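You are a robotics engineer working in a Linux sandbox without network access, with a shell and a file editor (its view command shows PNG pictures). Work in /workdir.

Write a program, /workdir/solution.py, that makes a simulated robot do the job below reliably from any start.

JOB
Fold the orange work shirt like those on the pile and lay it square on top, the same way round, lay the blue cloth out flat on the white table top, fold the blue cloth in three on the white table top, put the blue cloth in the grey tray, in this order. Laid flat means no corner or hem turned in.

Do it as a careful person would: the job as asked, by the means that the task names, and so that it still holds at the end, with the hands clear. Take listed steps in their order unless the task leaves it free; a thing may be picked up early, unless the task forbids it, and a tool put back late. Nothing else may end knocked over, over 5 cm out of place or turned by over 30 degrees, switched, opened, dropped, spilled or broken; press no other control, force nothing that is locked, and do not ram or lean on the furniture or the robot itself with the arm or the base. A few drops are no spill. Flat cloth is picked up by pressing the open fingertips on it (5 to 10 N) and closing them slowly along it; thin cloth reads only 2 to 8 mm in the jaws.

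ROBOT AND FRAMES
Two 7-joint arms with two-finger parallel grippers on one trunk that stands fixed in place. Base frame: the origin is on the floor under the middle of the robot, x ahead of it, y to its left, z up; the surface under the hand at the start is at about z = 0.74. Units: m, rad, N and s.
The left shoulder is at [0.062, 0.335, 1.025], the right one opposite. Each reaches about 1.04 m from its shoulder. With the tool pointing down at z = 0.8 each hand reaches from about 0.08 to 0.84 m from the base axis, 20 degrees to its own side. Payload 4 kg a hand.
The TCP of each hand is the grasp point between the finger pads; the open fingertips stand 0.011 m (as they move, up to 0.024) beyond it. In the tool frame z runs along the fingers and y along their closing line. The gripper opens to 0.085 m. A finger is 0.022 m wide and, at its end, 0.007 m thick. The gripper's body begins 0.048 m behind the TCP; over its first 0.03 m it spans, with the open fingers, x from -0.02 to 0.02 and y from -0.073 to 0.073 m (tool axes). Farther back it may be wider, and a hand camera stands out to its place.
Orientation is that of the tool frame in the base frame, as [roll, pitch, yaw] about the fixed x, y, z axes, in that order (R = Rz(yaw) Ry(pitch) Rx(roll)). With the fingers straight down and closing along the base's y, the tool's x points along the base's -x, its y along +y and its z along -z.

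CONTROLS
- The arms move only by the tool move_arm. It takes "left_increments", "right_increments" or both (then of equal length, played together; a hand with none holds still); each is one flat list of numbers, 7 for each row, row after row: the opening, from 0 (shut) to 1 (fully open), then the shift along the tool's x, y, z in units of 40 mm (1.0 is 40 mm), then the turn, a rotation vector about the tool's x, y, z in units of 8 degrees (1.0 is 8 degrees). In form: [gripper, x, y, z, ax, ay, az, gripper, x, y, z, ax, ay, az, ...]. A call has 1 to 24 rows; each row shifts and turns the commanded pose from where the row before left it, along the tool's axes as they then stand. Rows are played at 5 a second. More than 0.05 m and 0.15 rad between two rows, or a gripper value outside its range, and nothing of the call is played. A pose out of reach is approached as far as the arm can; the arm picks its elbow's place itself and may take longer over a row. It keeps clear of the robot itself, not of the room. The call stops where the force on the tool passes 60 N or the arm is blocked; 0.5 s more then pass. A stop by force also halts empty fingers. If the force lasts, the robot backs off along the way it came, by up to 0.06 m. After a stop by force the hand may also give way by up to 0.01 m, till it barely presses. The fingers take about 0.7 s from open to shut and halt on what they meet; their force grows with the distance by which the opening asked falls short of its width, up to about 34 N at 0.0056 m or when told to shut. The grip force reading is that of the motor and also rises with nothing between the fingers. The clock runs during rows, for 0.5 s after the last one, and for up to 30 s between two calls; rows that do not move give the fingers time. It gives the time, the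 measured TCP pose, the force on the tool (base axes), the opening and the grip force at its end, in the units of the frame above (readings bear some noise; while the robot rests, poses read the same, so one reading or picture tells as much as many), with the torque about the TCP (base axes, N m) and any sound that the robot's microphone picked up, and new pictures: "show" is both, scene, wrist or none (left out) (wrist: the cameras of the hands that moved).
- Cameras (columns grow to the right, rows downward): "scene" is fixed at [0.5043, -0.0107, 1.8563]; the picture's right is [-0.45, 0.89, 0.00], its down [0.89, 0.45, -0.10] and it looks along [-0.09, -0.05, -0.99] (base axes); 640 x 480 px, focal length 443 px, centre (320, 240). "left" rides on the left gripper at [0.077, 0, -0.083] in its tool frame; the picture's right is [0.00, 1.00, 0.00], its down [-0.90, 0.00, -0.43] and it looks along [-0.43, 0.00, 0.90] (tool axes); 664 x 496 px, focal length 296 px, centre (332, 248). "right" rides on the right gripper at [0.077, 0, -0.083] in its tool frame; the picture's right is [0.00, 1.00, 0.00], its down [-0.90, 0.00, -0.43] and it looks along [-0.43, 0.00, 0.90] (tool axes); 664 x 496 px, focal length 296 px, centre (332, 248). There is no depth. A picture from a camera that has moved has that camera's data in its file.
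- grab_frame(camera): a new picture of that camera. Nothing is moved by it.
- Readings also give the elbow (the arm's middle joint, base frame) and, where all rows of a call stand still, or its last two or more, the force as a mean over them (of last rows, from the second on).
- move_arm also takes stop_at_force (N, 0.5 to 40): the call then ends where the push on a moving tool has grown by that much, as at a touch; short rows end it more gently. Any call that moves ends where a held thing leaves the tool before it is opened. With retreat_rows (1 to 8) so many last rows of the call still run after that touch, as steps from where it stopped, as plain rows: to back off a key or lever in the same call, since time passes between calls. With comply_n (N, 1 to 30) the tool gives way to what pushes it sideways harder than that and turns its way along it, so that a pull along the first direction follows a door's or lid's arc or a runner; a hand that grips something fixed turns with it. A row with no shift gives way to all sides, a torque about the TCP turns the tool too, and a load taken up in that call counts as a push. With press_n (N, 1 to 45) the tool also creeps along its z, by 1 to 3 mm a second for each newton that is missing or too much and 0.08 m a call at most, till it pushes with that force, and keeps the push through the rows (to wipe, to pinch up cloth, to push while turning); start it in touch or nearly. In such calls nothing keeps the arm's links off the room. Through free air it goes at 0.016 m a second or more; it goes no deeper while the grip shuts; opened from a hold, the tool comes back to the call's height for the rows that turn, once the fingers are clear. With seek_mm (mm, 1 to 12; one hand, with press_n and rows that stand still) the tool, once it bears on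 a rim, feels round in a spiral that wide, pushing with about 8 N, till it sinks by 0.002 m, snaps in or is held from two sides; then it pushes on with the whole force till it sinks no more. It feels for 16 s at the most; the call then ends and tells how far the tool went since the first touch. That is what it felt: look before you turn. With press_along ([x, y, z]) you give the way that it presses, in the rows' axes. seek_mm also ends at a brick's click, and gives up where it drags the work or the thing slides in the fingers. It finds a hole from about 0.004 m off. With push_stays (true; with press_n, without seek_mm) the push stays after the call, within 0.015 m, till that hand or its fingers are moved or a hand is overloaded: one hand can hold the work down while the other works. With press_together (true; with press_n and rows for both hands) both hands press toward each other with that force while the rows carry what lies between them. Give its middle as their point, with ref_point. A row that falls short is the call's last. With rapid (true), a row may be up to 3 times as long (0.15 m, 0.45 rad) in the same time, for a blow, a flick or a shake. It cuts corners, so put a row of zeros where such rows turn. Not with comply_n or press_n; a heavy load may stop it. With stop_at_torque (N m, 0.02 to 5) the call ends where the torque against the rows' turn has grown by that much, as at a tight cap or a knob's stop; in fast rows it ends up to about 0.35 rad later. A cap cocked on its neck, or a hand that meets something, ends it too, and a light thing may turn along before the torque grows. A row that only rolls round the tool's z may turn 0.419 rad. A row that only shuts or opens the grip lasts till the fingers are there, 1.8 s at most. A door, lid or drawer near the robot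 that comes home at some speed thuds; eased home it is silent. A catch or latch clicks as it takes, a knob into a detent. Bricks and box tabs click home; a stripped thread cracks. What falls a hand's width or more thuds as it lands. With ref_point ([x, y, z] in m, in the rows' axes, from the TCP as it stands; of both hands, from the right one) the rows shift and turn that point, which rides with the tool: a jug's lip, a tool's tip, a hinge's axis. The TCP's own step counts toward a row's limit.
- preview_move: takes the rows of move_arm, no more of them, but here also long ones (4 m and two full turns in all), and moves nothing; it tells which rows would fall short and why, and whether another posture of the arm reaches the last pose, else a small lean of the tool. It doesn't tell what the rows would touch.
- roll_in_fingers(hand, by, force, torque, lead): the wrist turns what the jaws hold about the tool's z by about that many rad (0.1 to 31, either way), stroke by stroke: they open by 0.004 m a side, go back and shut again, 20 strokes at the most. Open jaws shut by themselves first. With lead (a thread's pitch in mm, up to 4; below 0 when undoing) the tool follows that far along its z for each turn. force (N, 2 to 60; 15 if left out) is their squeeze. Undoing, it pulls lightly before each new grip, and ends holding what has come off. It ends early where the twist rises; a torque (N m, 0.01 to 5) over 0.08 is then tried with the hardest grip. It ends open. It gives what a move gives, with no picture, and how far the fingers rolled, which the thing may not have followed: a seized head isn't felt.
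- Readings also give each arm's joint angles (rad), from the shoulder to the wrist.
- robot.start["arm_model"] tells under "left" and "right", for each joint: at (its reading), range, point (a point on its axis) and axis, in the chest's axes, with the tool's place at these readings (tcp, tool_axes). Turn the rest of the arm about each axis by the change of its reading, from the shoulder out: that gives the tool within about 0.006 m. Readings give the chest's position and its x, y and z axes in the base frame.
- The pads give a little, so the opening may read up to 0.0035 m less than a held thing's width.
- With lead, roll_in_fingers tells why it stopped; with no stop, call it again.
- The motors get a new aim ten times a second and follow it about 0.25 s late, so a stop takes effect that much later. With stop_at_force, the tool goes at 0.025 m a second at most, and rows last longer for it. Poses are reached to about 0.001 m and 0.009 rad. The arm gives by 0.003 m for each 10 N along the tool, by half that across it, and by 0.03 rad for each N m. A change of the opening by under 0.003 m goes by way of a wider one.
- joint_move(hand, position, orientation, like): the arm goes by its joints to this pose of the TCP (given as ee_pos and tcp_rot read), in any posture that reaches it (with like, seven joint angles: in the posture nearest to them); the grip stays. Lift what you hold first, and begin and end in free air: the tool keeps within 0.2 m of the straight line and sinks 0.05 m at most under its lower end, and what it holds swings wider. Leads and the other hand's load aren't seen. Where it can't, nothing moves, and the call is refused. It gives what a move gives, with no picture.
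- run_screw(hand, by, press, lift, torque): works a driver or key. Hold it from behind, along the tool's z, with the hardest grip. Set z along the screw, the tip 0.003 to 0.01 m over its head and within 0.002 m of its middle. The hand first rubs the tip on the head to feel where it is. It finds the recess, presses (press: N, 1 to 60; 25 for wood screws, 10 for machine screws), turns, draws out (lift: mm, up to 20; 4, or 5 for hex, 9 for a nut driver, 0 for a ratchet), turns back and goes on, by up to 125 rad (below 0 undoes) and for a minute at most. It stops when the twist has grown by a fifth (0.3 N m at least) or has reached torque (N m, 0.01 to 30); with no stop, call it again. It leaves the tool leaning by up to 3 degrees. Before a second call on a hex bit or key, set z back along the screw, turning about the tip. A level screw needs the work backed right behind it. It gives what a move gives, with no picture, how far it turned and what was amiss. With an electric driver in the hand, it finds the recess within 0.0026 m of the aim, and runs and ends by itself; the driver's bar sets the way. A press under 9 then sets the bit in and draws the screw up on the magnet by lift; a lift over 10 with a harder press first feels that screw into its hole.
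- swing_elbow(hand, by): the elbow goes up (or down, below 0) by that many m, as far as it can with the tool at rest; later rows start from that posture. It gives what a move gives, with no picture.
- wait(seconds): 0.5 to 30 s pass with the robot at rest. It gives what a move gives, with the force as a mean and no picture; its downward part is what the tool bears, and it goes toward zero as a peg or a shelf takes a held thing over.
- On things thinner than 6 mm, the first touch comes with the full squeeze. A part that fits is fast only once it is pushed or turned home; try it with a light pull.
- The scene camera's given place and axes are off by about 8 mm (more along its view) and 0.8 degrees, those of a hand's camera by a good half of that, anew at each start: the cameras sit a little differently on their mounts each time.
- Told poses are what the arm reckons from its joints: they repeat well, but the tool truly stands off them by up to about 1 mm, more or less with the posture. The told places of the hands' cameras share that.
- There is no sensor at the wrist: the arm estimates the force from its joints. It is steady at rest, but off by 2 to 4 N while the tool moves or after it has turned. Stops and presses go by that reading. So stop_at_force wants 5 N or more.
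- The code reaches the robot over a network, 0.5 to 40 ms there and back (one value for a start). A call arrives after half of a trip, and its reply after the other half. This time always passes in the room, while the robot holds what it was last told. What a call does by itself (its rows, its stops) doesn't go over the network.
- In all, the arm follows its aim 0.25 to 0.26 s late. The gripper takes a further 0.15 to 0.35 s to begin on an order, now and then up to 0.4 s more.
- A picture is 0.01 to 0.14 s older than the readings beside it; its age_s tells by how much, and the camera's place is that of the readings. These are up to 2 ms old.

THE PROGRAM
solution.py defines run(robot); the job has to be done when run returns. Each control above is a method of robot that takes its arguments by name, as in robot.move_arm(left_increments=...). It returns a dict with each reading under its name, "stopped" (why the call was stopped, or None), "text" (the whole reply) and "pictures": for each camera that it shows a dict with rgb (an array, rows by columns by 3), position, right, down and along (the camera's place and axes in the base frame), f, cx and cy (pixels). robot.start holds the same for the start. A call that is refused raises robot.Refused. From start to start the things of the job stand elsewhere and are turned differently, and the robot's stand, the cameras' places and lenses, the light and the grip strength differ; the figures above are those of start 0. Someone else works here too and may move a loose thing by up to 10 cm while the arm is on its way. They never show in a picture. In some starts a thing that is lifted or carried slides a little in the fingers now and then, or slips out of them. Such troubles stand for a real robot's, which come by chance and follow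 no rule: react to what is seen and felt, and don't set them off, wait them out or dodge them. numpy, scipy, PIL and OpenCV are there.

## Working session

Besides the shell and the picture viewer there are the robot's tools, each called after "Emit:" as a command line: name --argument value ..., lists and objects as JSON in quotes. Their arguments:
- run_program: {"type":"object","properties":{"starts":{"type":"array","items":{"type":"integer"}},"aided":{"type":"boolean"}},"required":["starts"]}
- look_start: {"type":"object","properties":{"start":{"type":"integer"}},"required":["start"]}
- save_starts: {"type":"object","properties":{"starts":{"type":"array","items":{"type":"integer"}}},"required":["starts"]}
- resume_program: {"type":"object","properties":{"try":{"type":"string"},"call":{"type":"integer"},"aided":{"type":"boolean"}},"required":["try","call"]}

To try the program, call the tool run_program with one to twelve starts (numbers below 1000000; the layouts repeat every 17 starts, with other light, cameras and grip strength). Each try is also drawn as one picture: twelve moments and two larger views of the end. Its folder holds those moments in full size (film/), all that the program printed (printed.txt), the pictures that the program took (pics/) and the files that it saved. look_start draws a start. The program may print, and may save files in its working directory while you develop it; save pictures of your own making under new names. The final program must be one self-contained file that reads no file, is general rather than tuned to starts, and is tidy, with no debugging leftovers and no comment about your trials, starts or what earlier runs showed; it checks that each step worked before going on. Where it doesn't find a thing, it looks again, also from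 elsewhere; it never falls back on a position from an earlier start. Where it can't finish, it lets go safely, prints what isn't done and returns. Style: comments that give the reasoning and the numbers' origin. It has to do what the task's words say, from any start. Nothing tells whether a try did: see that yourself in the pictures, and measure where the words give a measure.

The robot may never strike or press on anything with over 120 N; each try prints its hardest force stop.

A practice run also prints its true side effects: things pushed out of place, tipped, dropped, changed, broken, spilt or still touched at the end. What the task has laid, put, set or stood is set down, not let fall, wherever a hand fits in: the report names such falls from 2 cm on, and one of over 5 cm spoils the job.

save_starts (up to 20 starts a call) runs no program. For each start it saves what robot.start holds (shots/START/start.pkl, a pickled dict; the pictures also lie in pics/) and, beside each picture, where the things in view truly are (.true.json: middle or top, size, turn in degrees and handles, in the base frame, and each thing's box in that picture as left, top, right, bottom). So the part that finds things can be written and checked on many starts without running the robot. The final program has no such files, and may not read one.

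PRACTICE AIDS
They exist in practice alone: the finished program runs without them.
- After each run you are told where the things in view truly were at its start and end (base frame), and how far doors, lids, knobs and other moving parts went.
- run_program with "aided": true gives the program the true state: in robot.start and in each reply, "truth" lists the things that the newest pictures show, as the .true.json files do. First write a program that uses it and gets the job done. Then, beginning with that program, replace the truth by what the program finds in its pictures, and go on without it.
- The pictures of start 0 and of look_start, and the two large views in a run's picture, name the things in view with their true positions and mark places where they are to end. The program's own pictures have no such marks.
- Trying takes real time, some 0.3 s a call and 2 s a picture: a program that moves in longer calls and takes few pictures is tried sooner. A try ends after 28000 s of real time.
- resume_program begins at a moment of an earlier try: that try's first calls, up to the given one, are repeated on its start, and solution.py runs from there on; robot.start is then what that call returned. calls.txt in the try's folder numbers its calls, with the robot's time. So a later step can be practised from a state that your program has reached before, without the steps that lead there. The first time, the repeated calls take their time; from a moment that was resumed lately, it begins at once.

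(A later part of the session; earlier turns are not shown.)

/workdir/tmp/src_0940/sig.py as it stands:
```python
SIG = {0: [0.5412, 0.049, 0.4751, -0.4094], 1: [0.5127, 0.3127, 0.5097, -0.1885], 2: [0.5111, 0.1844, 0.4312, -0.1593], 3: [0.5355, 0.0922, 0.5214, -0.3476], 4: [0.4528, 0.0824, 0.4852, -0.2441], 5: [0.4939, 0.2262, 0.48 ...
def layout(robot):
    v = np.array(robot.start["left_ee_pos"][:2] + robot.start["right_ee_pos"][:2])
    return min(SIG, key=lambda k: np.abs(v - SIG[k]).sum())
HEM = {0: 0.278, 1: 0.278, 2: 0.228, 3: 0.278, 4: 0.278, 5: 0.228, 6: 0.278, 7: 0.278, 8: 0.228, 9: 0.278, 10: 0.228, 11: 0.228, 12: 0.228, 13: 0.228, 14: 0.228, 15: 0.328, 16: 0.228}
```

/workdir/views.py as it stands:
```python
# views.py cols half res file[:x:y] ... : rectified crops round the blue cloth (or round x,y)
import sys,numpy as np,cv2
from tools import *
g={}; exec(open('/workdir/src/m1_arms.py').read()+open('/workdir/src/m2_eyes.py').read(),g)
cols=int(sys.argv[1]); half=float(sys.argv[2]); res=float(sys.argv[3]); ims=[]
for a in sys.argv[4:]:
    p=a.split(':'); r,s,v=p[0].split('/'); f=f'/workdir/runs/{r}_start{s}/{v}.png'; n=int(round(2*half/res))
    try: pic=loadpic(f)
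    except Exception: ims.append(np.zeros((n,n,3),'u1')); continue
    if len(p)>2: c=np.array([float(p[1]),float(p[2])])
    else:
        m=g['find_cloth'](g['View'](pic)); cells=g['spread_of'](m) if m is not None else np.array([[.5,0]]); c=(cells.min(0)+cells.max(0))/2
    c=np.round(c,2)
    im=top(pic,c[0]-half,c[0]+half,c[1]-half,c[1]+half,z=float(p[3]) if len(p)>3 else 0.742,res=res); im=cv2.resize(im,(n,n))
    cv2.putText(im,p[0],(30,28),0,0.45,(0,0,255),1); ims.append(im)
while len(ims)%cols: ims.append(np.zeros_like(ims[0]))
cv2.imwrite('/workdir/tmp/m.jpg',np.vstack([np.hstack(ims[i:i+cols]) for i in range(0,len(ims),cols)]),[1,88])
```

```bash
cd /workdir && python views.py 4 0.24 0.0012 064/18/v03:0.44:-0.59:0.779 064/20/v03:0.44:-0.74:0.779 064/18/v06:0.43:-0.2:0.787 064/18/v07:0.43:-0.2:0.79 064/18/v08:0.43:-0.2:0.795 064/20/v08:0.43:-0.2:0.795 064/21/v08:0.43:-0.2:0.795 064/24/v08:0.43:-0.2:0.795; tail -12 runs/064_start24/joints.txt; tail -12 runs/064_start21/joints.txt
```

```text
c35 move_arm 153 L[-0.4, 0.3, -0.2, 1.7, 0.1, 1.1, 0.2] R[-0.3, -0.2, -0.7, 1.9, -0.0, 1.0, -0.3] [0.45, 0.42, 0.98] [0.39, -0.2, 1.11]
c37 move_arm 159 L[1.1, 1.2, -0.3, 0.7, 0.2, 1.4, -1.3] R[-0.2, 0.8, -0.5, 1.6, 0.4, 1.0, -0.4] [0.3, -0.3, 0.81] [0.52, -0.3, 0.81]
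c38 move_arm 168 L[1.1, 1.2, -0.3, 0.7, 0.2, 1.4, -1.3] R[-0.2, 0.8, -0.5, 1.6, 0.4, 0.9, -0.4] [0.3, -0.31, 0.81] [0.52, -0.3, 0.81]
c39 move_arm 171 L[0.5, 0.4, -0.5, 1.6, -0.1, 1.1, -1.0] R[-0.1, 0.6, -0.7, 1.3, 0.1, 1.4, -0.5] [0.29, -0.1, 1.03] [0.52, -0.11, 1.03]
c40 move_arm 174 L[1.1, 1.2, -0.3, 0.6, 0.1, 1.3, -1.2] R[-0.4, 0.8, -0.5, 1.6, 0.3, 1.0, -0.2] [0.3, -0.33, 0.82] [0.53, -0.33, 0.82]
c41 move_arm 176 L[1.1, 1.2, -0.3, 0.6, 0.1, 1.3, -1.2] R[-0.4, 0.8, -0.5, 1.6, 0.3, 1.0, -0.2] [0.3, -0.33, 0.82] [0.53, -0.33, 0.82]
c42 move_arm 181 L[-0.4, 0.3, -0.2, 1.7, 0.1, 1.1, 0.2] R[-0.4, -0.3, -0.7, 1.9, -0.0, 1.0, -0.3] [0.45, 0.42, 0.98] [0.39, -0.2, 1.11]
c44 move_arm 185 L[-0.4, 0.3, -0.2, 1.7, 0.1, 1.1, 0.2] R[-1.9, -1.1, -2.1, 1.6, -0.9, 1.1, -1.5] [0.45, 0.42, 0.98] [0.44, -0.02, 0.78]
c45 move_arm 187 L[-0.4, 0.3, -0.2, 1.7, 0.1, 1.1, 0.2] R[-1.9, -1.1, -2.1, 1.7, -1.0, 1.0, -1.4] [0.45, 0.42, 0.98] [0.44, -0.07, 0.76]
c46 move_arm 192 L[-0.4, 0.3, -0.2, 1.7, 0.1, 1.1, 0.2] R[-3.1, -1.4, -1.6, 1.7, -1.4, 1.5, 0.1] [0.45, 0.42, 0.98] [0.45, -0.63, 0.76]
c47 move_arm 194 L[-0.4, 0.3, -0.2, 1.7, 0.1, 1.1, 0.2] R[-3.1, -1.4, -1.6, 1.7, -1.4, 1.5, 0.1] [0.45, 0.42, 0.98] [0.45, -0.63, 0.76]
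c48 move_arm 195 L[-0.4, 0.3, -0.2, 1.7, 0.1, 1.1, 0.2] R[-3.1, -1.2, -1.4, 1.6, -1.2, 1.6, 0.0] [0.45, 0.42, 0.98] [0.45, -0.63, 0.9]
c38 move_arm 158 L[1.1, 1.2, -0.0, 0.6, -0.1, 1.4, -1.2] R[-0.3, 0.8, -0.6, 1.6, 0.5, 1.0, -0.4] [0.31, -0.31, 0.81] [0.53, -0.3, 0.81]
c39 move_arm 161 L[1.1, 1.2, -0.0, 0.6, -0.1, 1.4, -1.2] R[-0.3, 0.8, -0.6, 1.6, 0.5, 1.0, -0.4] [0.31, -0.31, 0.81] [0.53, -0.3, 0.81]
c40 move_arm 170 L[1.1, 1.2, -0.0, 0.6, -0.1, 1.4, -1.2] R[-0.3, 0.8, -0.5, 1.6, 0.5, 1.0, -0.4] [0.31, -0.31, 0.81] [0.54, -0.3, 0.81]
c41 move_arm 173 L[0.8, 0.3, -0.2, 1.6, -0.2, 1.1, -0.9] R[-0.1, 0.6, -0.8, 1.2, 0.1, 1.4, -0.5] [0.3, -0.11, 1.03] [0.53, -0.1, 1.03]
c42 move_arm 176 L[1.1, 1.2, -0.0, 0.6, -0.1, 1.3, -1.2] R[-0.4, 0.8, -0.6, 1.6, 0.4, 1.0, -0.2] [0.31, -0.33, 0.82] [0.53, -0.32, 0.82]
c43 move_arm 178 L[1.1, 1.2, -0.0, 0.6, -0.1, 1.3, -1.2] R[-0.4, 0.8, -0.6, 1.6, 0.4, 1.0, -0.2] [0.31, -0.33, 0.82] [0.53, -0.32, 0.82]
c44 move_arm 183 L[-0.1, 0.3, 0.2, 1.7, -0.1, 1.1, 0.3] R[-0.5, -0.2, -0.8, 1.9, -0.0, 1.0, -0.4] [0.45, 0.42, 0.98] [0.39, -0.2, 1.11]
c46 move_arm 187 L[-0.1, 0.3, 0.2, 1.8, -0.1, 1.1, 0.3] R[-1.9, -1.1, -2.1, 1.6, -0.9, 1.1, -1.5] [0.45, 0.42, 0.98] [0.44, -0.02, 0.78]
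c47 move_arm 189 L[-0.1, 0.3, 0.2, 1.8, -0.1, 1.1, 0.3] R[-1.9, -1.1, -2.1, 1.7, -1.0, 1.0, -1.3] [0.45, 0.42, 0.98] [0.44, -0.06, 0.76]
c48 move_arm 195 L[-0.1, 0.3, 0.2, 1.8, -0.1, 1.1, 0.3] R[-3.0, -1.0, -2.1, 1.8, -1.1, 0.9, -0.1] [0.45, 0.42, 0.98] [0.46, -0.56, 0.76]
c49 move_arm 198 L[-0.1, 0.3, 0.2, 1.8, -0.1, 1.1, 0.3] R[-3.1, -0.7, -1.6, 1.7, -1.0, 1.4, 0.9] [0.45, 0.42, 0.98] [0.43, -0.65, 1.02]
c50 joint_move 204 L[-0.1, 0.3, 0.2, 1.8, -0.1, 1.1, 0.3] R[-1.2, 0.3, -0.1, 1.3, -0.4, 1.3, 1.1] [0.45, 0.42, 0.98] [0.4, -0.73, 1.11]
```

View /workdir/tmp/m.jpg

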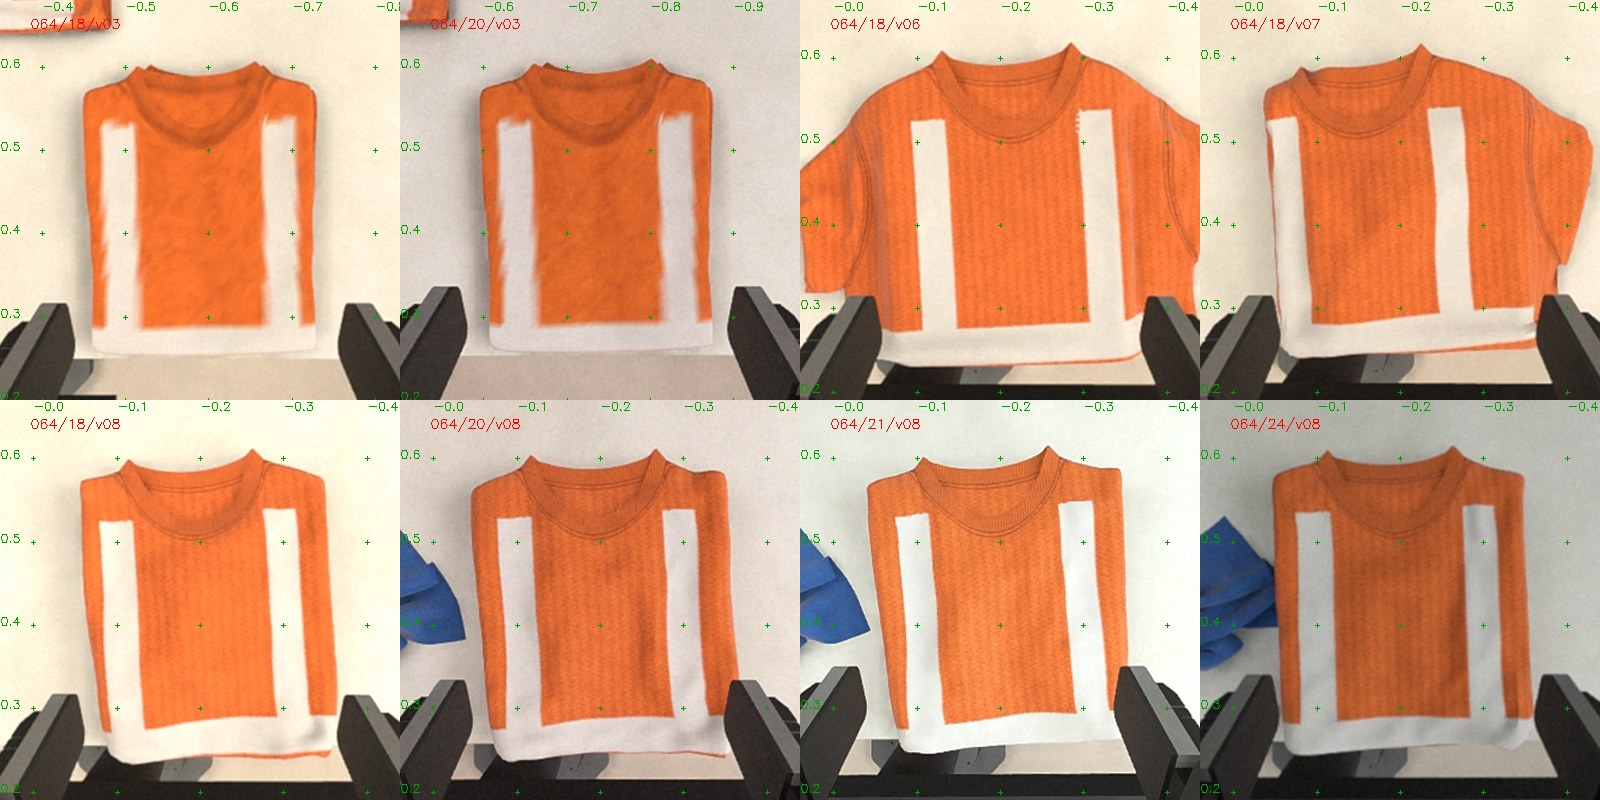

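```bash
cd /workdir && cat build.sh && wc -l src/*.py && cat src/m1_arms.py
```

```text
#!/bin/bash
# build.sh [variant file]: development build; build.sh final: the program alone
cd /workdir
if [ "$1" = final ]; then cat src/m[1-9]_*.py > solution.py; else cat src/m[1-9]_*.py src/sig.py $1 src/dev.py > solution.py; fi
python -c "import ast;ast.parse(open('/workdir/solution.py').read())"
   162 src/base.py
    82 src/dev.py
    24 src/e1.py
    60 src/e2.py
    36 src/e3.py
    68 src/e4.py
    94 src/e5.py
    81 src/e6.py
    30 src/e6p.py
    24 src/e7.py
   310 src/m1_arms.py
   202 src/m2_eyes.py
   222 src/m3_shirt.py
   455 src/m4_cloth.py
     2 src/nocloth.py
     9 src/noshirt.py
     5 src/sig.py
     4 src/v1.py
    10 src/v2.py
     9 src/v3.py
    24 src/x1.py
    34 src/x10.py
    32 src/x11.py
    29 src/x12.py
    40 src/x13.py
    43 src/x14.py
    21 src/x2.py
    20 src/x3.py
    28 src/x4.py
    15 src/x5.py
    31 src/x6.py
    30 src/x7.py
    22 src/x8.py
    14 src/x9.py
    13 src/xlib.py
  2285 total
"""Fold the work shirt onto its pile, then spread the blue cloth, fold it in three and put it in the tray.

Cloth only folds neatly when it is held at two points, and a folded shirt falls open when it is
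carried. The pile, though, stands where only the right hand reaches. So the pile is slid in front
of the robot, the shirt is folded on top of it with both hands, and the pile is slid back.

All places come from the hand cameras, whose pictures are laid out on level planes. Lengths are in
m and angles in rad, in the base frame.
"""
import itertools

import cv2
import numpy as np
from scipy import ndimage
from scipy.spatial.transform import Rotation

LEFT, RIGHT = 'left', 'right'
X, Y, Z = np.eye(3)
QUARTER = np.pi / 2
TABLE = 0.74                    # height of the table top, from the task


class Trouble(Exception):
    """A step went wrong; the message says how."""


# ---------------------------------------------------------------- geometry

def unit(v):
    return v / (np.linalg.norm(v) + 1e-12)


def heading(angle):
    return np.array([np.cos(angle), np.sin(angle), 0.0])


def bearing(v):
    return float(np.arctan2(v[1], v[0]))


def wrap(angle, period=2 * np.pi):
    return (angle + period / 2) % period - period / 2


def turn(axis, angle):
    return Rotation.from_rotvec(axis * angle).as_matrix()


def point(xy, height=0.0):
    """The point so high above the table at xy."""
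    return np.array([xy[0], xy[1], TABLE + height])


class Place:
    """An origin on the table with a direction: `along` runs that way and `across` to its left."""

    def __init__(self, origin, yaw):
        self.origin, self.yaw = point(origin), yaw
        self.along, self.across = heading(yaw), heading(yaw + QUARTER)

    def at(self, along, across=0.0, height=0.0):
        return self.origin + along * self.along + across * self.across + height * Z

    def local(self, points):
        return (np.asarray(points)[..., :2] - self.origin[:2]) @ np.array([self.along[:2], self.across[:2]]).T


# ---------------------------------------------------------------- arms

# From the arm model: the wrist lies 0.31 behind the TCP and can be 0.245 to 0.735 from the shoulder.
SHOULDER = {LEFT: np.array([0.06, 0.33, 1.025]), RIGHT: np.array([0.06, -0.33, 1.025])}
SPAN = (0.28, 0.715)
TIP = 0.023                     # shut fingertips beyond the TCP; all targets below are for this point
WRIST = 0.31 + TIP
JAW = 0.085
CAMERA = np.array([0.077, 0.0, -0.083 - TIP])   # hand camera, from the fingertips, in tool axes
CAMERA_TILT = 0.445             # between its view and the fingers
ELBOW_UP = [0, 0.5, 0, 1.3, 0, 1.2, 0]          # a posture with the wrist roll in mid-range
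PRESS = 8                       # N, the middle of what the task gives for picking up cloth
SMOOTH = 7                      # N, enough to take the cloth along when it is smoothed
SHORT = 'a hand could not reach its place'
EMPTY = 0.0008                  # shut jaws read 0; two thicknesses of cloth read about 0.002


def tool(yaw=0.0, ahead=0.0, left=0.0):
    """Fingers down with the camera on the side `yaw`, then tipped to point ahead and to the left."""
    return turn(X, left) @ turn(-Y, ahead) @ turn(Z, yaw) @ np.diag([1.0, -1.0, -1.0])


def within_reach(hand, tip, rot, level=False):
    """Lean the tool as little as the arm's reach needs; with `level`, both fingertips stay equally high."""
    axes = [rot[:, 1]] if level else []
    for axis in axes + [unit(np.cross(Z, tip - SHOULDER[hand]))]:
        for lean in np.arange(0, 0.95 if axes and axis is axes[0] else 1.5, 0.02):
            for sign in (1, -1):
                leant = turn(axis, sign * lean) @ rot
                if SPAN[0] <= np.linalg.norm(tip - WRIST * leant[:, 2] - SHOULDER[hand]) <= SPAN[1]:
                    return leant
    return rot


def pose(hand, tip, rot, grip=None):
    return tip, within_reach(hand, tip, rot), grip


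def easy_yaw(hand, yaw, *moments):
    """Of the two ways round for a grip, the one that keeps the wrist roll farthest from its stops.

    The roll is in mid-range when the camera faces away from the shoulder. Each moment is a place
    and the turn that the hand will have made there.
    """
    return min((yaw, yaw + np.pi), key=lambda y: max(
        abs(wrap(y + by - bearing(tip - SHOULDER[hand]))) for tip, by in moments))


def other(hand):
    return LEFT if hand == RIGHT else RIGHT


class Arms:
    """Moves the two hands through way points (fingertip place, tool axes, opening; None keeps it)."""

    def __init__(self, robot):
        self.robot = robot
        self.now = dict(robot.start)
        self.grip = {hand: min(1.0, self.gap(hand) / JAW) for hand in SHOULDER}

    def rot(self, hand):
        return Rotation.from_euler('xyz', self.now[hand + '_tcp_rot']).as_matrix()

    def tip(self, hand):
        return np.array(self.now[hand + '_ee_pos']) + TIP * self.rot(hand)[:, 2]

    def gap(self, hand):
        return self.now[hand + '_opening']

    def rows(self, hand, poses):
        """The poses as increments in the tool's axes, each held under the limit for a row."""
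        rot = self.rot(hand)
        tcp = self.tip(hand) - TIP * rot[:, 2]
        rows = []
        for tip, goal, grip in poses:
            shift = rot.T @ (tip - TIP * goal[:, 2] - tcp)
            twist = Rotation.from_matrix(rot.T @ goal).as_rotvec()
            shift *= min(1.0, 0.0495 / (np.linalg.norm(shift) + 1e-9))
            twist *= min(1.0, 0.148 / (np.linalg.norm(twist) + 1e-9))
            rows += [np.clip(grip, 0, 1), *shift / 0.04, *twist / np.radians(8)]
            tcp, rot = tcp + rot @ shift, rot @ turn(twist, 1.0)
        return [float(value) for value in rows]

    def play(self, paths, **options):
        """Play one pose a row, in calls of 24 rows at most. Returns why it stopped, or None."""
        count, first = len(next(iter(paths.values()))), 0
        while first < count:
            calls = -(-(count - first) // 24)
            last = first + -(-(count - first) // calls)
            rows = {hand + '_increments': self.rows(hand, path[first:last]) for hand, path in paths.items()}
            reply = self.robot.move_arm(**rows, **options)
            self.now.update(reply)
            self.grip.update({hand: path[last - 1][2] for hand, path in paths.items()})
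            misses = np.max([[np.linalg.norm(self.tip(hand) - tip) for tip, _, _ in path[first:last]]
                             for hand, path in paths.items()], axis=0)
            if reply['stopped']:
                # Cloth that was let go while pressed is only reported as lost when the open hand lifts.
                if 'held thing' not in reply['stopped'] or any(path[first][2] == 0 for path in paths.values()):
                    return reply['stopped']
                last = first + 1 + int(np.argmin(misses[:-1])) if len(misses) > 1 else last
            elif misses[-1] > 0.015 and 'out of reach' in reply['text']:
                return SHORT
            first = last
        return None

    def attempt(self, ways, step=0.045, **options):
        """Take each hand along its way points; the legs of the two hands last equally long."""
        start = {hand: (self.tip(hand), self.rot(hand), self.grip[hand]) for hand in ways}
        paths = {hand: [] for hand in ways}
        for leg in range(max(map(len, ways.values()))):
            end = {hand: tuple(old if new is None else new
                               for old, new in zip(start[hand], way[min(leg, len(way) - 1)]))
                   for hand, way in ways.items()}
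            twist = {hand: Rotation.from_matrix(start[hand][1].T @ end[hand][1]).as_rotvec() for hand in ways}
            count = int(np.ceil(max(max(np.linalg.norm(end[hand][0] - start[hand][0]) / step,
                                        np.linalg.norm(twist[hand]) / 0.14, 1) for hand in ways) - 0.01))
            for hand in ways:
                (tip, rot, grip), (to_tip, _, to_grip) = start[hand], end[hand]
                paths[hand] += [(tip + s * (to_tip - tip), rot @ turn(twist[hand], s), grip + s * (to_grip - grip))
                                for s in np.arange(1, count + 1) / count]
            start = end
        return self.play(paths, **options)

    def move(self, ways, step=0.045):
        why = self.attempt(ways, step)
        if why:
            raise Trouble(why)

    def raised(self, hand, height=0.14):
        """The way point straight above the hand, clear of everything on the table."""
        tip = self.tip(hand)
        return pose(hand, point(tip, max(height, tip[2] - TABLE)), self.rot(hand))

    def aside(self, hand):
        """A way point on the hand's own side, out of the other arm's way."""
        side = 1 if hand == LEFT else -1
        return point((0.45, side * 0.42), 0.22), tool(), None

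    def stand_aside(self, hand):
        if np.linalg.norm(self.tip(hand) - self.aside(hand)[0]) > 0.05:
            self.move({hand: [self.raised(hand), self.aside(hand)]})

    def unwind(self, hand, tip, rot):
        """Go to a pose by the joints, to start from a known posture."""
        tcp = tip - TIP * rot[:, 2]
        try:
            self.now.update(self.robot.joint_move(
                hand=hand, position=[float(v) for v in tcp],
                orientation=[float(v) for v in Rotation.from_matrix(rot).as_euler('xyz')], like=ELBOW_UP))
        except self.robot.Refused:
            self.attempt({hand: [self.raised(hand), (tip, rot, None)]})

    def picture(self, hand):
        return self.robot.grab_frame(camera=hand)['pictures'][hand]

    def look(self, hand, xy, height=0.48):
        """A picture from straight above xy, with the fingers open and the other hand aside."""
        rot = tool(0, CAMERA_TILT)
        goal = pose(hand, point(xy, height) - rot @ CAMERA, rot, 1.0)
        ways = {hand: [self.raised(hand), goal, goal]}
        spare = other(hand)
        if np.linalg.norm((self.tip(spare) - goal[0])[:2]) < 0.5:
            ways[spare] = [self.raised(spare), self.aside(spare)]
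            if abs(self.tip(LEFT)[1] - self.tip(RIGHT)[1]) < 0.2:
                # One hand stands behind the other, so the spare one has to leave first.
                out = self.raised(spare)[0] + 0.2 * Y * np.sign(SHOULDER[spare][1])
                ways[spare].insert(1, pose(spare, out, self.rot(spare)))
                ways[hand].insert(1, ways[hand][0])
        why = self.attempt(ways)
        if why and why != SHORT:
            raise Trouble(why)
        # Near the upright the shoulder can wind up toward its stop at 3.05. High up is the place to undo that.
        if why or abs(self.now[hand + '_joint angles'][0]) > 2.0:
            self.unwind(hand, *goal[:2])
        return self.picture(hand)

    def pinch(self, spots, opening, toward=None, lead=None):
        """Press the open fingertips on the cloth at each (place, tool axes) and shut them along it.

        The finger on the side `toward` stays put, so the cloth on that side is not dragged. The hand
        `lead` takes its place first, for spots where one arm lies across the other.
        """
        ways = {}
        for hand, (tip, rot) in spots.items():
            # A leaning finger is 0.022 wide and the fingers are apart, so a corner of one touches first.
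            lowest = 0.011 * abs(rot[2, 0]) + JAW / 2 * opening * abs(rot[2, 1])
            above = pose(hand, tip + 0.08 * Z, rot, opening)
            ways[hand] = [self.raised(hand, 0.1), above, (tip + (lowest + 0.012) * Z, rot, opening),
                          (tip + (lowest + 0.005) * Z, rot, opening)]
            if lead:
                beside = pose(hand, tip + 0.1 * Z + 0.2 * Y * np.sign(SHOULDER[hand][1]), rot, opening)
                ways[hand].insert(1, above if hand == lead else beside)
        self.move(ways)
        self.stroke(toward or dict.fromkeys(spots, 0 * Z), opening, 0.0, PRESS)

    def stroke(self, toward, first, last, force):
        """Press down and slowly change the opening, while the finger on the side `toward` stays put."""
        downs = [self.rot(hand).T @ -Z for hand in toward]
        if downs[0] @ downs[-1] < 0.97:
            # One call presses only one way in the tools' axes, so hands that lean differently take turns.
            for hand in toward:
                self.stroke({hand: toward[hand]}, first, last, force)
            return
        steps = int(abs(last - first) * JAW / 0.005)
        grips = [first] * 6 + list(np.linspace(first, last, steps + 1)[1:]) + [last]
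        why = self.play({hand: [(self.tip(hand) + (first - grip) * JAW / 2 * way, self.rot(hand), grip) for grip in grips]
                         for hand, way in toward.items()},
                        press_n=force, press_along=[float(v) for v in unit(sum(downs))])
        if why:
            raise Trouble(why)

    def smooth(self, toward, opening):
        """Let go by undoing the pinch: opened along the cloth, the fingers draw its ridge flat again."""
        self.stroke(toward, 0.0, opening, SMOOTH)

    def wipe(self, hand, way):
        """Press the shut fingertips on the cloth and draw it along the (place, tool yaw) way points."""
        tip, rot, _ = pose(hand, point(way[0][0]), tool(way[0][1]))
        lowest = 0.011 * (abs(rot[2, 0]) + abs(rot[2, 1]))
        self.move({hand: [self.raised(hand, 0.1), (tip + 0.07 * Z, rot, 0.0), (tip + (lowest + 0.012) * Z, rot, 0.0),
                          (tip + (lowest + 0.005) * Z, rot, 0.0)]})
        why = self.attempt({hand: [(None, None, None)] * 6}, press_n=PRESS)
        height = self.tip(hand)[2] - TABLE
        why = why or self.attempt({hand: [pose(hand, point(xy, height), tool(yaw)) for xy, yaw in way[1:]]}, press_n=PRESS)
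        if why:
            raise Trouble(why)

    def release(self, hands, opening=0.4):
        self.move({hand: [(None, None, opening)] * 2 for hand in hands})

    def let_go(self):
        """Set down whatever the hands still hold, open them and lift them clear."""
        holding = [hand for hand in SHOULDER if self.grip[hand] == 0 and self.holds([hand])]
        if holding:
            self.attempt({hand: [pose(hand, point(self.tip(hand), 0.015), self.rot(hand))] for hand in holding},
                         0.02, stop_at_force=10)
        self.attempt({hand: [(None, None, max(0.5, self.grip[hand]))] * 2 for hand in SHOULDER})
        self.attempt({hand: [self.raised(hand)] for hand in SHOULDER})

    def holds(self, hands):
        return all(self.gap(hand) > EMPTY for hand in hands)
```

```bash
cd /workdir && cat src/m3_shirt.py
```

```text
# ---------------------------------------------------------------- the shirt

# The pile, measured in the pictures, in the axes of its landmark.
PILE_HEIGHT = 0.039
PILE_HALF = 0.141               # half its width
PILE_NEAR, PILE_FAR = -0.031, 0.33
PILE_MIDDLE = 0.164             # the middle of its weight, along its length
# Where the pile is worked on: the left hand, fingers down, then just reaches its right edge.
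BENCH_Y = -0.2
HALF_FOLD = -0.037              # the cross fold lies this far below the landmark, as on the pile's shirts
HOLD = 0.2                      # the shirt hangs flat from two points this far from its middle
HANG = 0.36                     # length of the hanging shirt below the fingertips
RIDGE = 0.7                     # a narrower pinch takes only the upper two of four layers on the pile
INSET = 0.036                   # so both fingers of that pinch stand on the pile
GATHER = RIDGE * JAW / 2        # the pinch draws in this much cloth from each side
FLOP = 0.014                    # and, let go, the ridge falls this far beyond the fingers


def orange_things(view):
    """The orange patches that could be shirts, largest first, as the places of their cells."""
    mask = cv2.morphologyEx(view.orange.astype(np.uint8), cv2.MORPH_OPEN, disc(0.003))
    return [spread_of(patch) for patch in patches(mask, 0.012)]


def locate(arms, guess, height, middle, what):
    """Look for a shirt's landmark from above its middle; if it is not there, look around."""
    for shift in ((0, 0), (0.06, -0.1), (0.06, 0.1), (-0.06, 0)):
        near = Place(guess.at(*shift), guess.yaw)
        view = View(arms.look(RIGHT, near.at(middle)), height)
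        place = find_panel(view, near)
        if place is not None and np.abs(near.local(place.origin)).max() > 0.06:
            view = View(arms.look(RIGHT, place.at(middle)), height)
            place = find_panel(view, place)
        if place is not None:
            return place, view
    raise Trouble(what + ' is not to be seen')


def survey(arms):
    """Rough places of the loose shirt and of the pile, from high above the right half of the table."""
    picture = arms.picture(RIGHT)
    for xy in ((0.5, -0.55), (0.5, -0.25), None):
        things = orange_things(View(picture, 0.02))
        if len(things) > 1:
            shirt = things[0]
            pile = max(things[1:], key=lambda cells: np.abs(cells[:, 1].mean() - shirt[:, 1].mean()))
            # Both collars show above the fingers; the landmark lies 0.33 below a collar.
            return [Place((cells[:, 0].max() - 0.33, (cells[:, 1].min() + cells[:, 1].max()) / 2), 0.0)
                    for cells in (shirt, pile)]
        if xy:
            picture = arms.look(RIGHT, xy, 0.55)
    raise Trouble('the shirt and its pile are not both to be seen')


def crosswise(hand, yaw, lean=0.0):
    """A grip that shuts along the shirt. The left hand leans in, as it has to reach far to the right."""
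    return turn(heading(yaw), -0.6 if hand == LEFT else lean) @ tool(yaw - QUARTER)


def take_crosswise(arms, line, half_span, opening):
    """Pinch the shirt at two points of a line across it, once more where a hand gets nothing."""
    hands = {LEFT: half_span, RIGHT: -half_span}
    for _ in range(3):
        spots = {hand: line.at(0, across) for hand, across in hands.items()}
        arms.pinch({hand: (tip, within_reach(hand, tip, crosswise(hand, line.yaw), level=True))
                    for hand, tip in spots.items()}, opening)
        hands = {hand: across for hand, across in hands.items() if not arms.holds([hand])}
        if not hands:
            return
        arms.release(hands, opening)
        opening += 0.15
    raise Trouble('the fingers get no hold of the shirt')


def carry_crosswise(arms, half_span, way, lean=0.0):
    """Take the held line through (Place, along, height) way points."""
    arms.move({hand: [pose(hand, place.at(along, side * half_span, height), crosswise(hand, place.yaw, lean))
                      for place, along, height in way] for hand, side in ((LEFT, 1), (RIGHT, -1))}, step=0.035)
    if not arms.holds([LEFT, RIGHT]):
        raise Trouble('the shirt slipped from the fingers')


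def clear_the_front(arms, shirt, pile):
    """Lift the shirt at its cross fold and set it down behind the lane that the pile will take."""
    line = Place(shirt.at(HALF_FOLD), shirt.yaw)
    take_crosswise(arms, line, HOLD, 0.5)
    rest = Place((pile.at(PILE_FAR)[0] + 0.07, min(line.origin[1], BENCH_Y - 0.03)), 0.0)
    # Up until the hem is off the table; the slack is dropped behind, and the last 0.16 laid flat.
    carry_crosswise(arms, HOLD, [(line, 0.08, 0.2), (rest, 0.16, 0.33)])
    carry_crosswise(arms, HOLD, [(rest, 0.16, 0.17), (rest, 0.03, 0.035), (rest, 0, 0.015)])
    arms.release([LEFT, RIGHT])
    return rest


def push_pile(arms, pile, goal):
    """Slide the pile sideways until its landmark is at the goal, with the two open fingers abreast."""
    side = -np.sign(goal.origin[1] - pile.origin[1])
    start, end = (place.at(PILE_MIDDLE, side * (PILE_HALF + 0.011)) for place in (pile, goal))

    def finger(tip, height, yaw):
        # Fully open, the fingers are 0.012 shorter. The lean keeps the knuckles off a shirt on the pile.
        tip = point(tip, height - 0.012)
        return tip, within_reach(RIGHT, tip, tool(yaw - QUARTER, left=-PUSH_LEAN * (side > 0)), level=True), 1.0

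    beside = start + side * 0.022 * pile.across
    arms.move({RIGHT: [arms.raised(RIGHT), finger(beside, 0.14, pile.yaw), finger(beside, 0.03, pile.yaw)]})
    # The lowest shirt is 0.02 thick, and fingers that meet it above its middle ride up on it. They
    # stay just high enough to pass over flat cloth, and meet it slowly.
    arms.move({RIGHT: [finger(beside, PUSH_AT, pile.yaw), finger(start - side * 0.02 * pile.across, PUSH_AT, pile.yaw)]}, step=0.01)
    arms.move({RIGHT: [finger(end, PUSH_AT, goal.yaw), finger(end + side * 0.02 * goal.across, PUSH_AT, goal.yaw)]}, step=0.025)


PUSH_AT, PUSH_LEAN = 0.0045, 0.1


def slide_pile(arms, pile, goal, height):
    """Push the pile until it is seen at the goal; returns where it then is."""
    for _ in range(3):
        push_pile(arms, pile, goal)
        pile, _ = locate(arms, goal, height, 0.14, 'the pile')
        if np.abs(goal.local(pile.origin)).max() < 0.025:
            return pile
    raise Trouble('the pile would not slide')


def find_fold_edge(view, guess, pile):
    """The middle of the half-folded shirt's near edge, and its half length."""
    cells = spread_of(cv2.morphologyEx(view.orange.astype(np.uint8), cv2.MORPH_OPEN, disc(0.003)))
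    along, across = pile.local(cells).T
    local = guess.local(cells[(along > PILE_FAR + 0.025) | (np.abs(across) > PILE_HALF + 0.03)])
    local = local[(np.abs(local[:, 0]) < 0.12) & (np.abs(local[:, 1]) < 0.4)]
    # The middle of that edge is white like the table, but its two ends are orange.
    ends = []
    for side in (1, -1):
        half = local[side * local[:, 1] > PILE_HALF + 0.03]
        if len(half) < 200:
            raise Trouble('an end of the cross fold is not to be seen')
        edge = np.percentile(half[:, 0], 0.5)
        ends.append(guess.at(edge, side * np.percentile(side * half[half[:, 0] < edge + 0.04, 1], 98)))
    return Place((ends[0] + ends[1]) / 2, bearing(ends[0] - ends[1]) - QUARTER), np.linalg.norm(ends[0] - ends[1]) / 2


def lay_on_pile(arms, edge, pile, across):
    """Let the shirt hang from its cross fold and lay it on the pile, collar first, front up."""
    take_crosswise(arms, Place(edge.at(0.012), edge.yaw), HOLD, 0.55)
    end = Place(pile.at(RELEASE, across), pile.yaw)
    top = PILE_HEIGHT + HANG
    carry_crosswise(arms, HOLD, [(edge, 0.08, 0.2), (edge, 0.08, top + 0.03), (end, HANG, top + 0.03)])
    # Down at 45 degrees the cloth is laid without being dragged. The right hand leans to keep off its shoulder.
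    carry_crosswise(arms, HOLD, [(end, HANG, top), (end, HANG - 0.04, top - 0.025),
                                 (end, 0.05, PILE_HEIGHT + 0.05), (end, 0, PILE_HEIGHT + 0.02)], lean=0.6)
    arms.release([LEFT, RIGHT])


RELEASE = -0.002
FOLD_LINE = (0.008, 0.235)        # the side folds are held near the cross fold and just short of the hem


def fold_side(arms, shirt, pile, side, line, release, shift):
    """Fold one side under (side 1 is the left): lift the fold line until the sleeve hangs free, carry
    it inward over the pile and lay it back down, so that the sleeve ends up beneath the front.

    `line` is the fold line's distance from the shirt's middle, `release` where it is to end from the pile's.
    """
    # Both hands lean so that the left wrist, under the right arm, keeps 0.27 ahead of the shoulders.
    back = -np.arcsin(np.clip((0.33 - shirt.at(FOLD_LINE[0])[0]) / WRIST, 0, 0.5))
    along = dict(zip((LEFT, RIGHT), FOLD_LINE))
    starts = {hand: shirt.at(a, side * line, PILE_HEIGHT) for hand, a in along.items()}
    ends = {hand: pile.at(a + shift, side * release, PILE_HEIGHT) for hand, a in along.items()}
    rot = turn(Z, pile.yaw) @ tool(0, back)
    arms.pinch({hand: (tip, rot) for hand, tip in starts.items()}, RIDGE, lead=RIGHT)
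    for hand in along:
        for _ in range(2):
            if arms.gap(hand) < FOUR_LAYERS:
                arms.release([hand], RIDGE + 0.1)
                arms.stroke({hand: 0 * Z}, RIDGE + 0.1, 0.0, PRESS)
    if not arms.holds(along):
        raise Trouble('the fingers get no hold of the shirt')

    # Lifted, the wrists lean apart to let the arms pass each other.
    apart = {LEFT: -0.6 if side > 0 else -0.3, RIGHT: 0.3}

    def way(hand, base, points):
        return [(base[hand] - side * inward * pile.across + height * Z, turn(X, apart[hand] * lean) @ rot, None)
                for inward, height, lean in points]

    sleeve = 0.372 - line - 0.01
    inward = sleeve + 0.01 - (release - side * pile.local(starts[RIGHT])[1])
    arms.move({hand: way(hand, starts, [(0.06, 0.08, 0.6), (inward, sleeve + 0.02, 1)]) for hand in along}, step=0.03)
    held = arms.holds(along)
    arms.move({hand: way(hand, ends, [(sleeve - 0.01, sleeve - 0.02, 1), (0.045, 0.04, 0.5), (0, 0.015, 0.3)])
               for hand in along}, step=0.03)
    arms.release(along, 0.35)
    if not held:
        raise Trouble('the shirt slipped from the fingers')


FOUR_LAYERS = 0.005


def fold_on_pile(arms, edge, pile):
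    lay_on_pile(arms, edge, pile, -0.009)
    shirt, view = locate(arms, pile, PILE_HEIGHT + 0.008, 0.14, 'the shirt')
    fold_side(arms, shirt, pile, 1, 0.12, 0.142, 0.006)
    shirt, view = locate(arms, pile, PILE_HEIGHT + 0.012, 0.14, 'the shirt')
    fold_side(arms, shirt, pile, -1, 0.149, 0.127, 0.006)
    shirt, view = locate(arms, pile, PILE_HEIGHT + 0.016, 0.14, 'the shirt')
    return shirt, view


def do_shirt(arms):
    shirt, pile = survey(arms)
    shirt, _ = locate(arms, shirt, 0.004, 0.08, 'the shirt')
    edge = clear_the_front(arms, shirt, pile)
    home, _ = locate(arms, pile, PILE_HEIGHT, 0.14, 'the pile')
    pile = slide_pile(arms, home, Place((home.origin[0], BENCH_Y), 0.0), PILE_HEIGHT)
    edge, _ = find_fold_edge(View(arms.picture(RIGHT), 0.008), edge, pile)
    fold_on_pile(arms, edge, pile)
    slide_pile(arms, pile, home, PILE_HEIGHT + 0.016)
    return home
```

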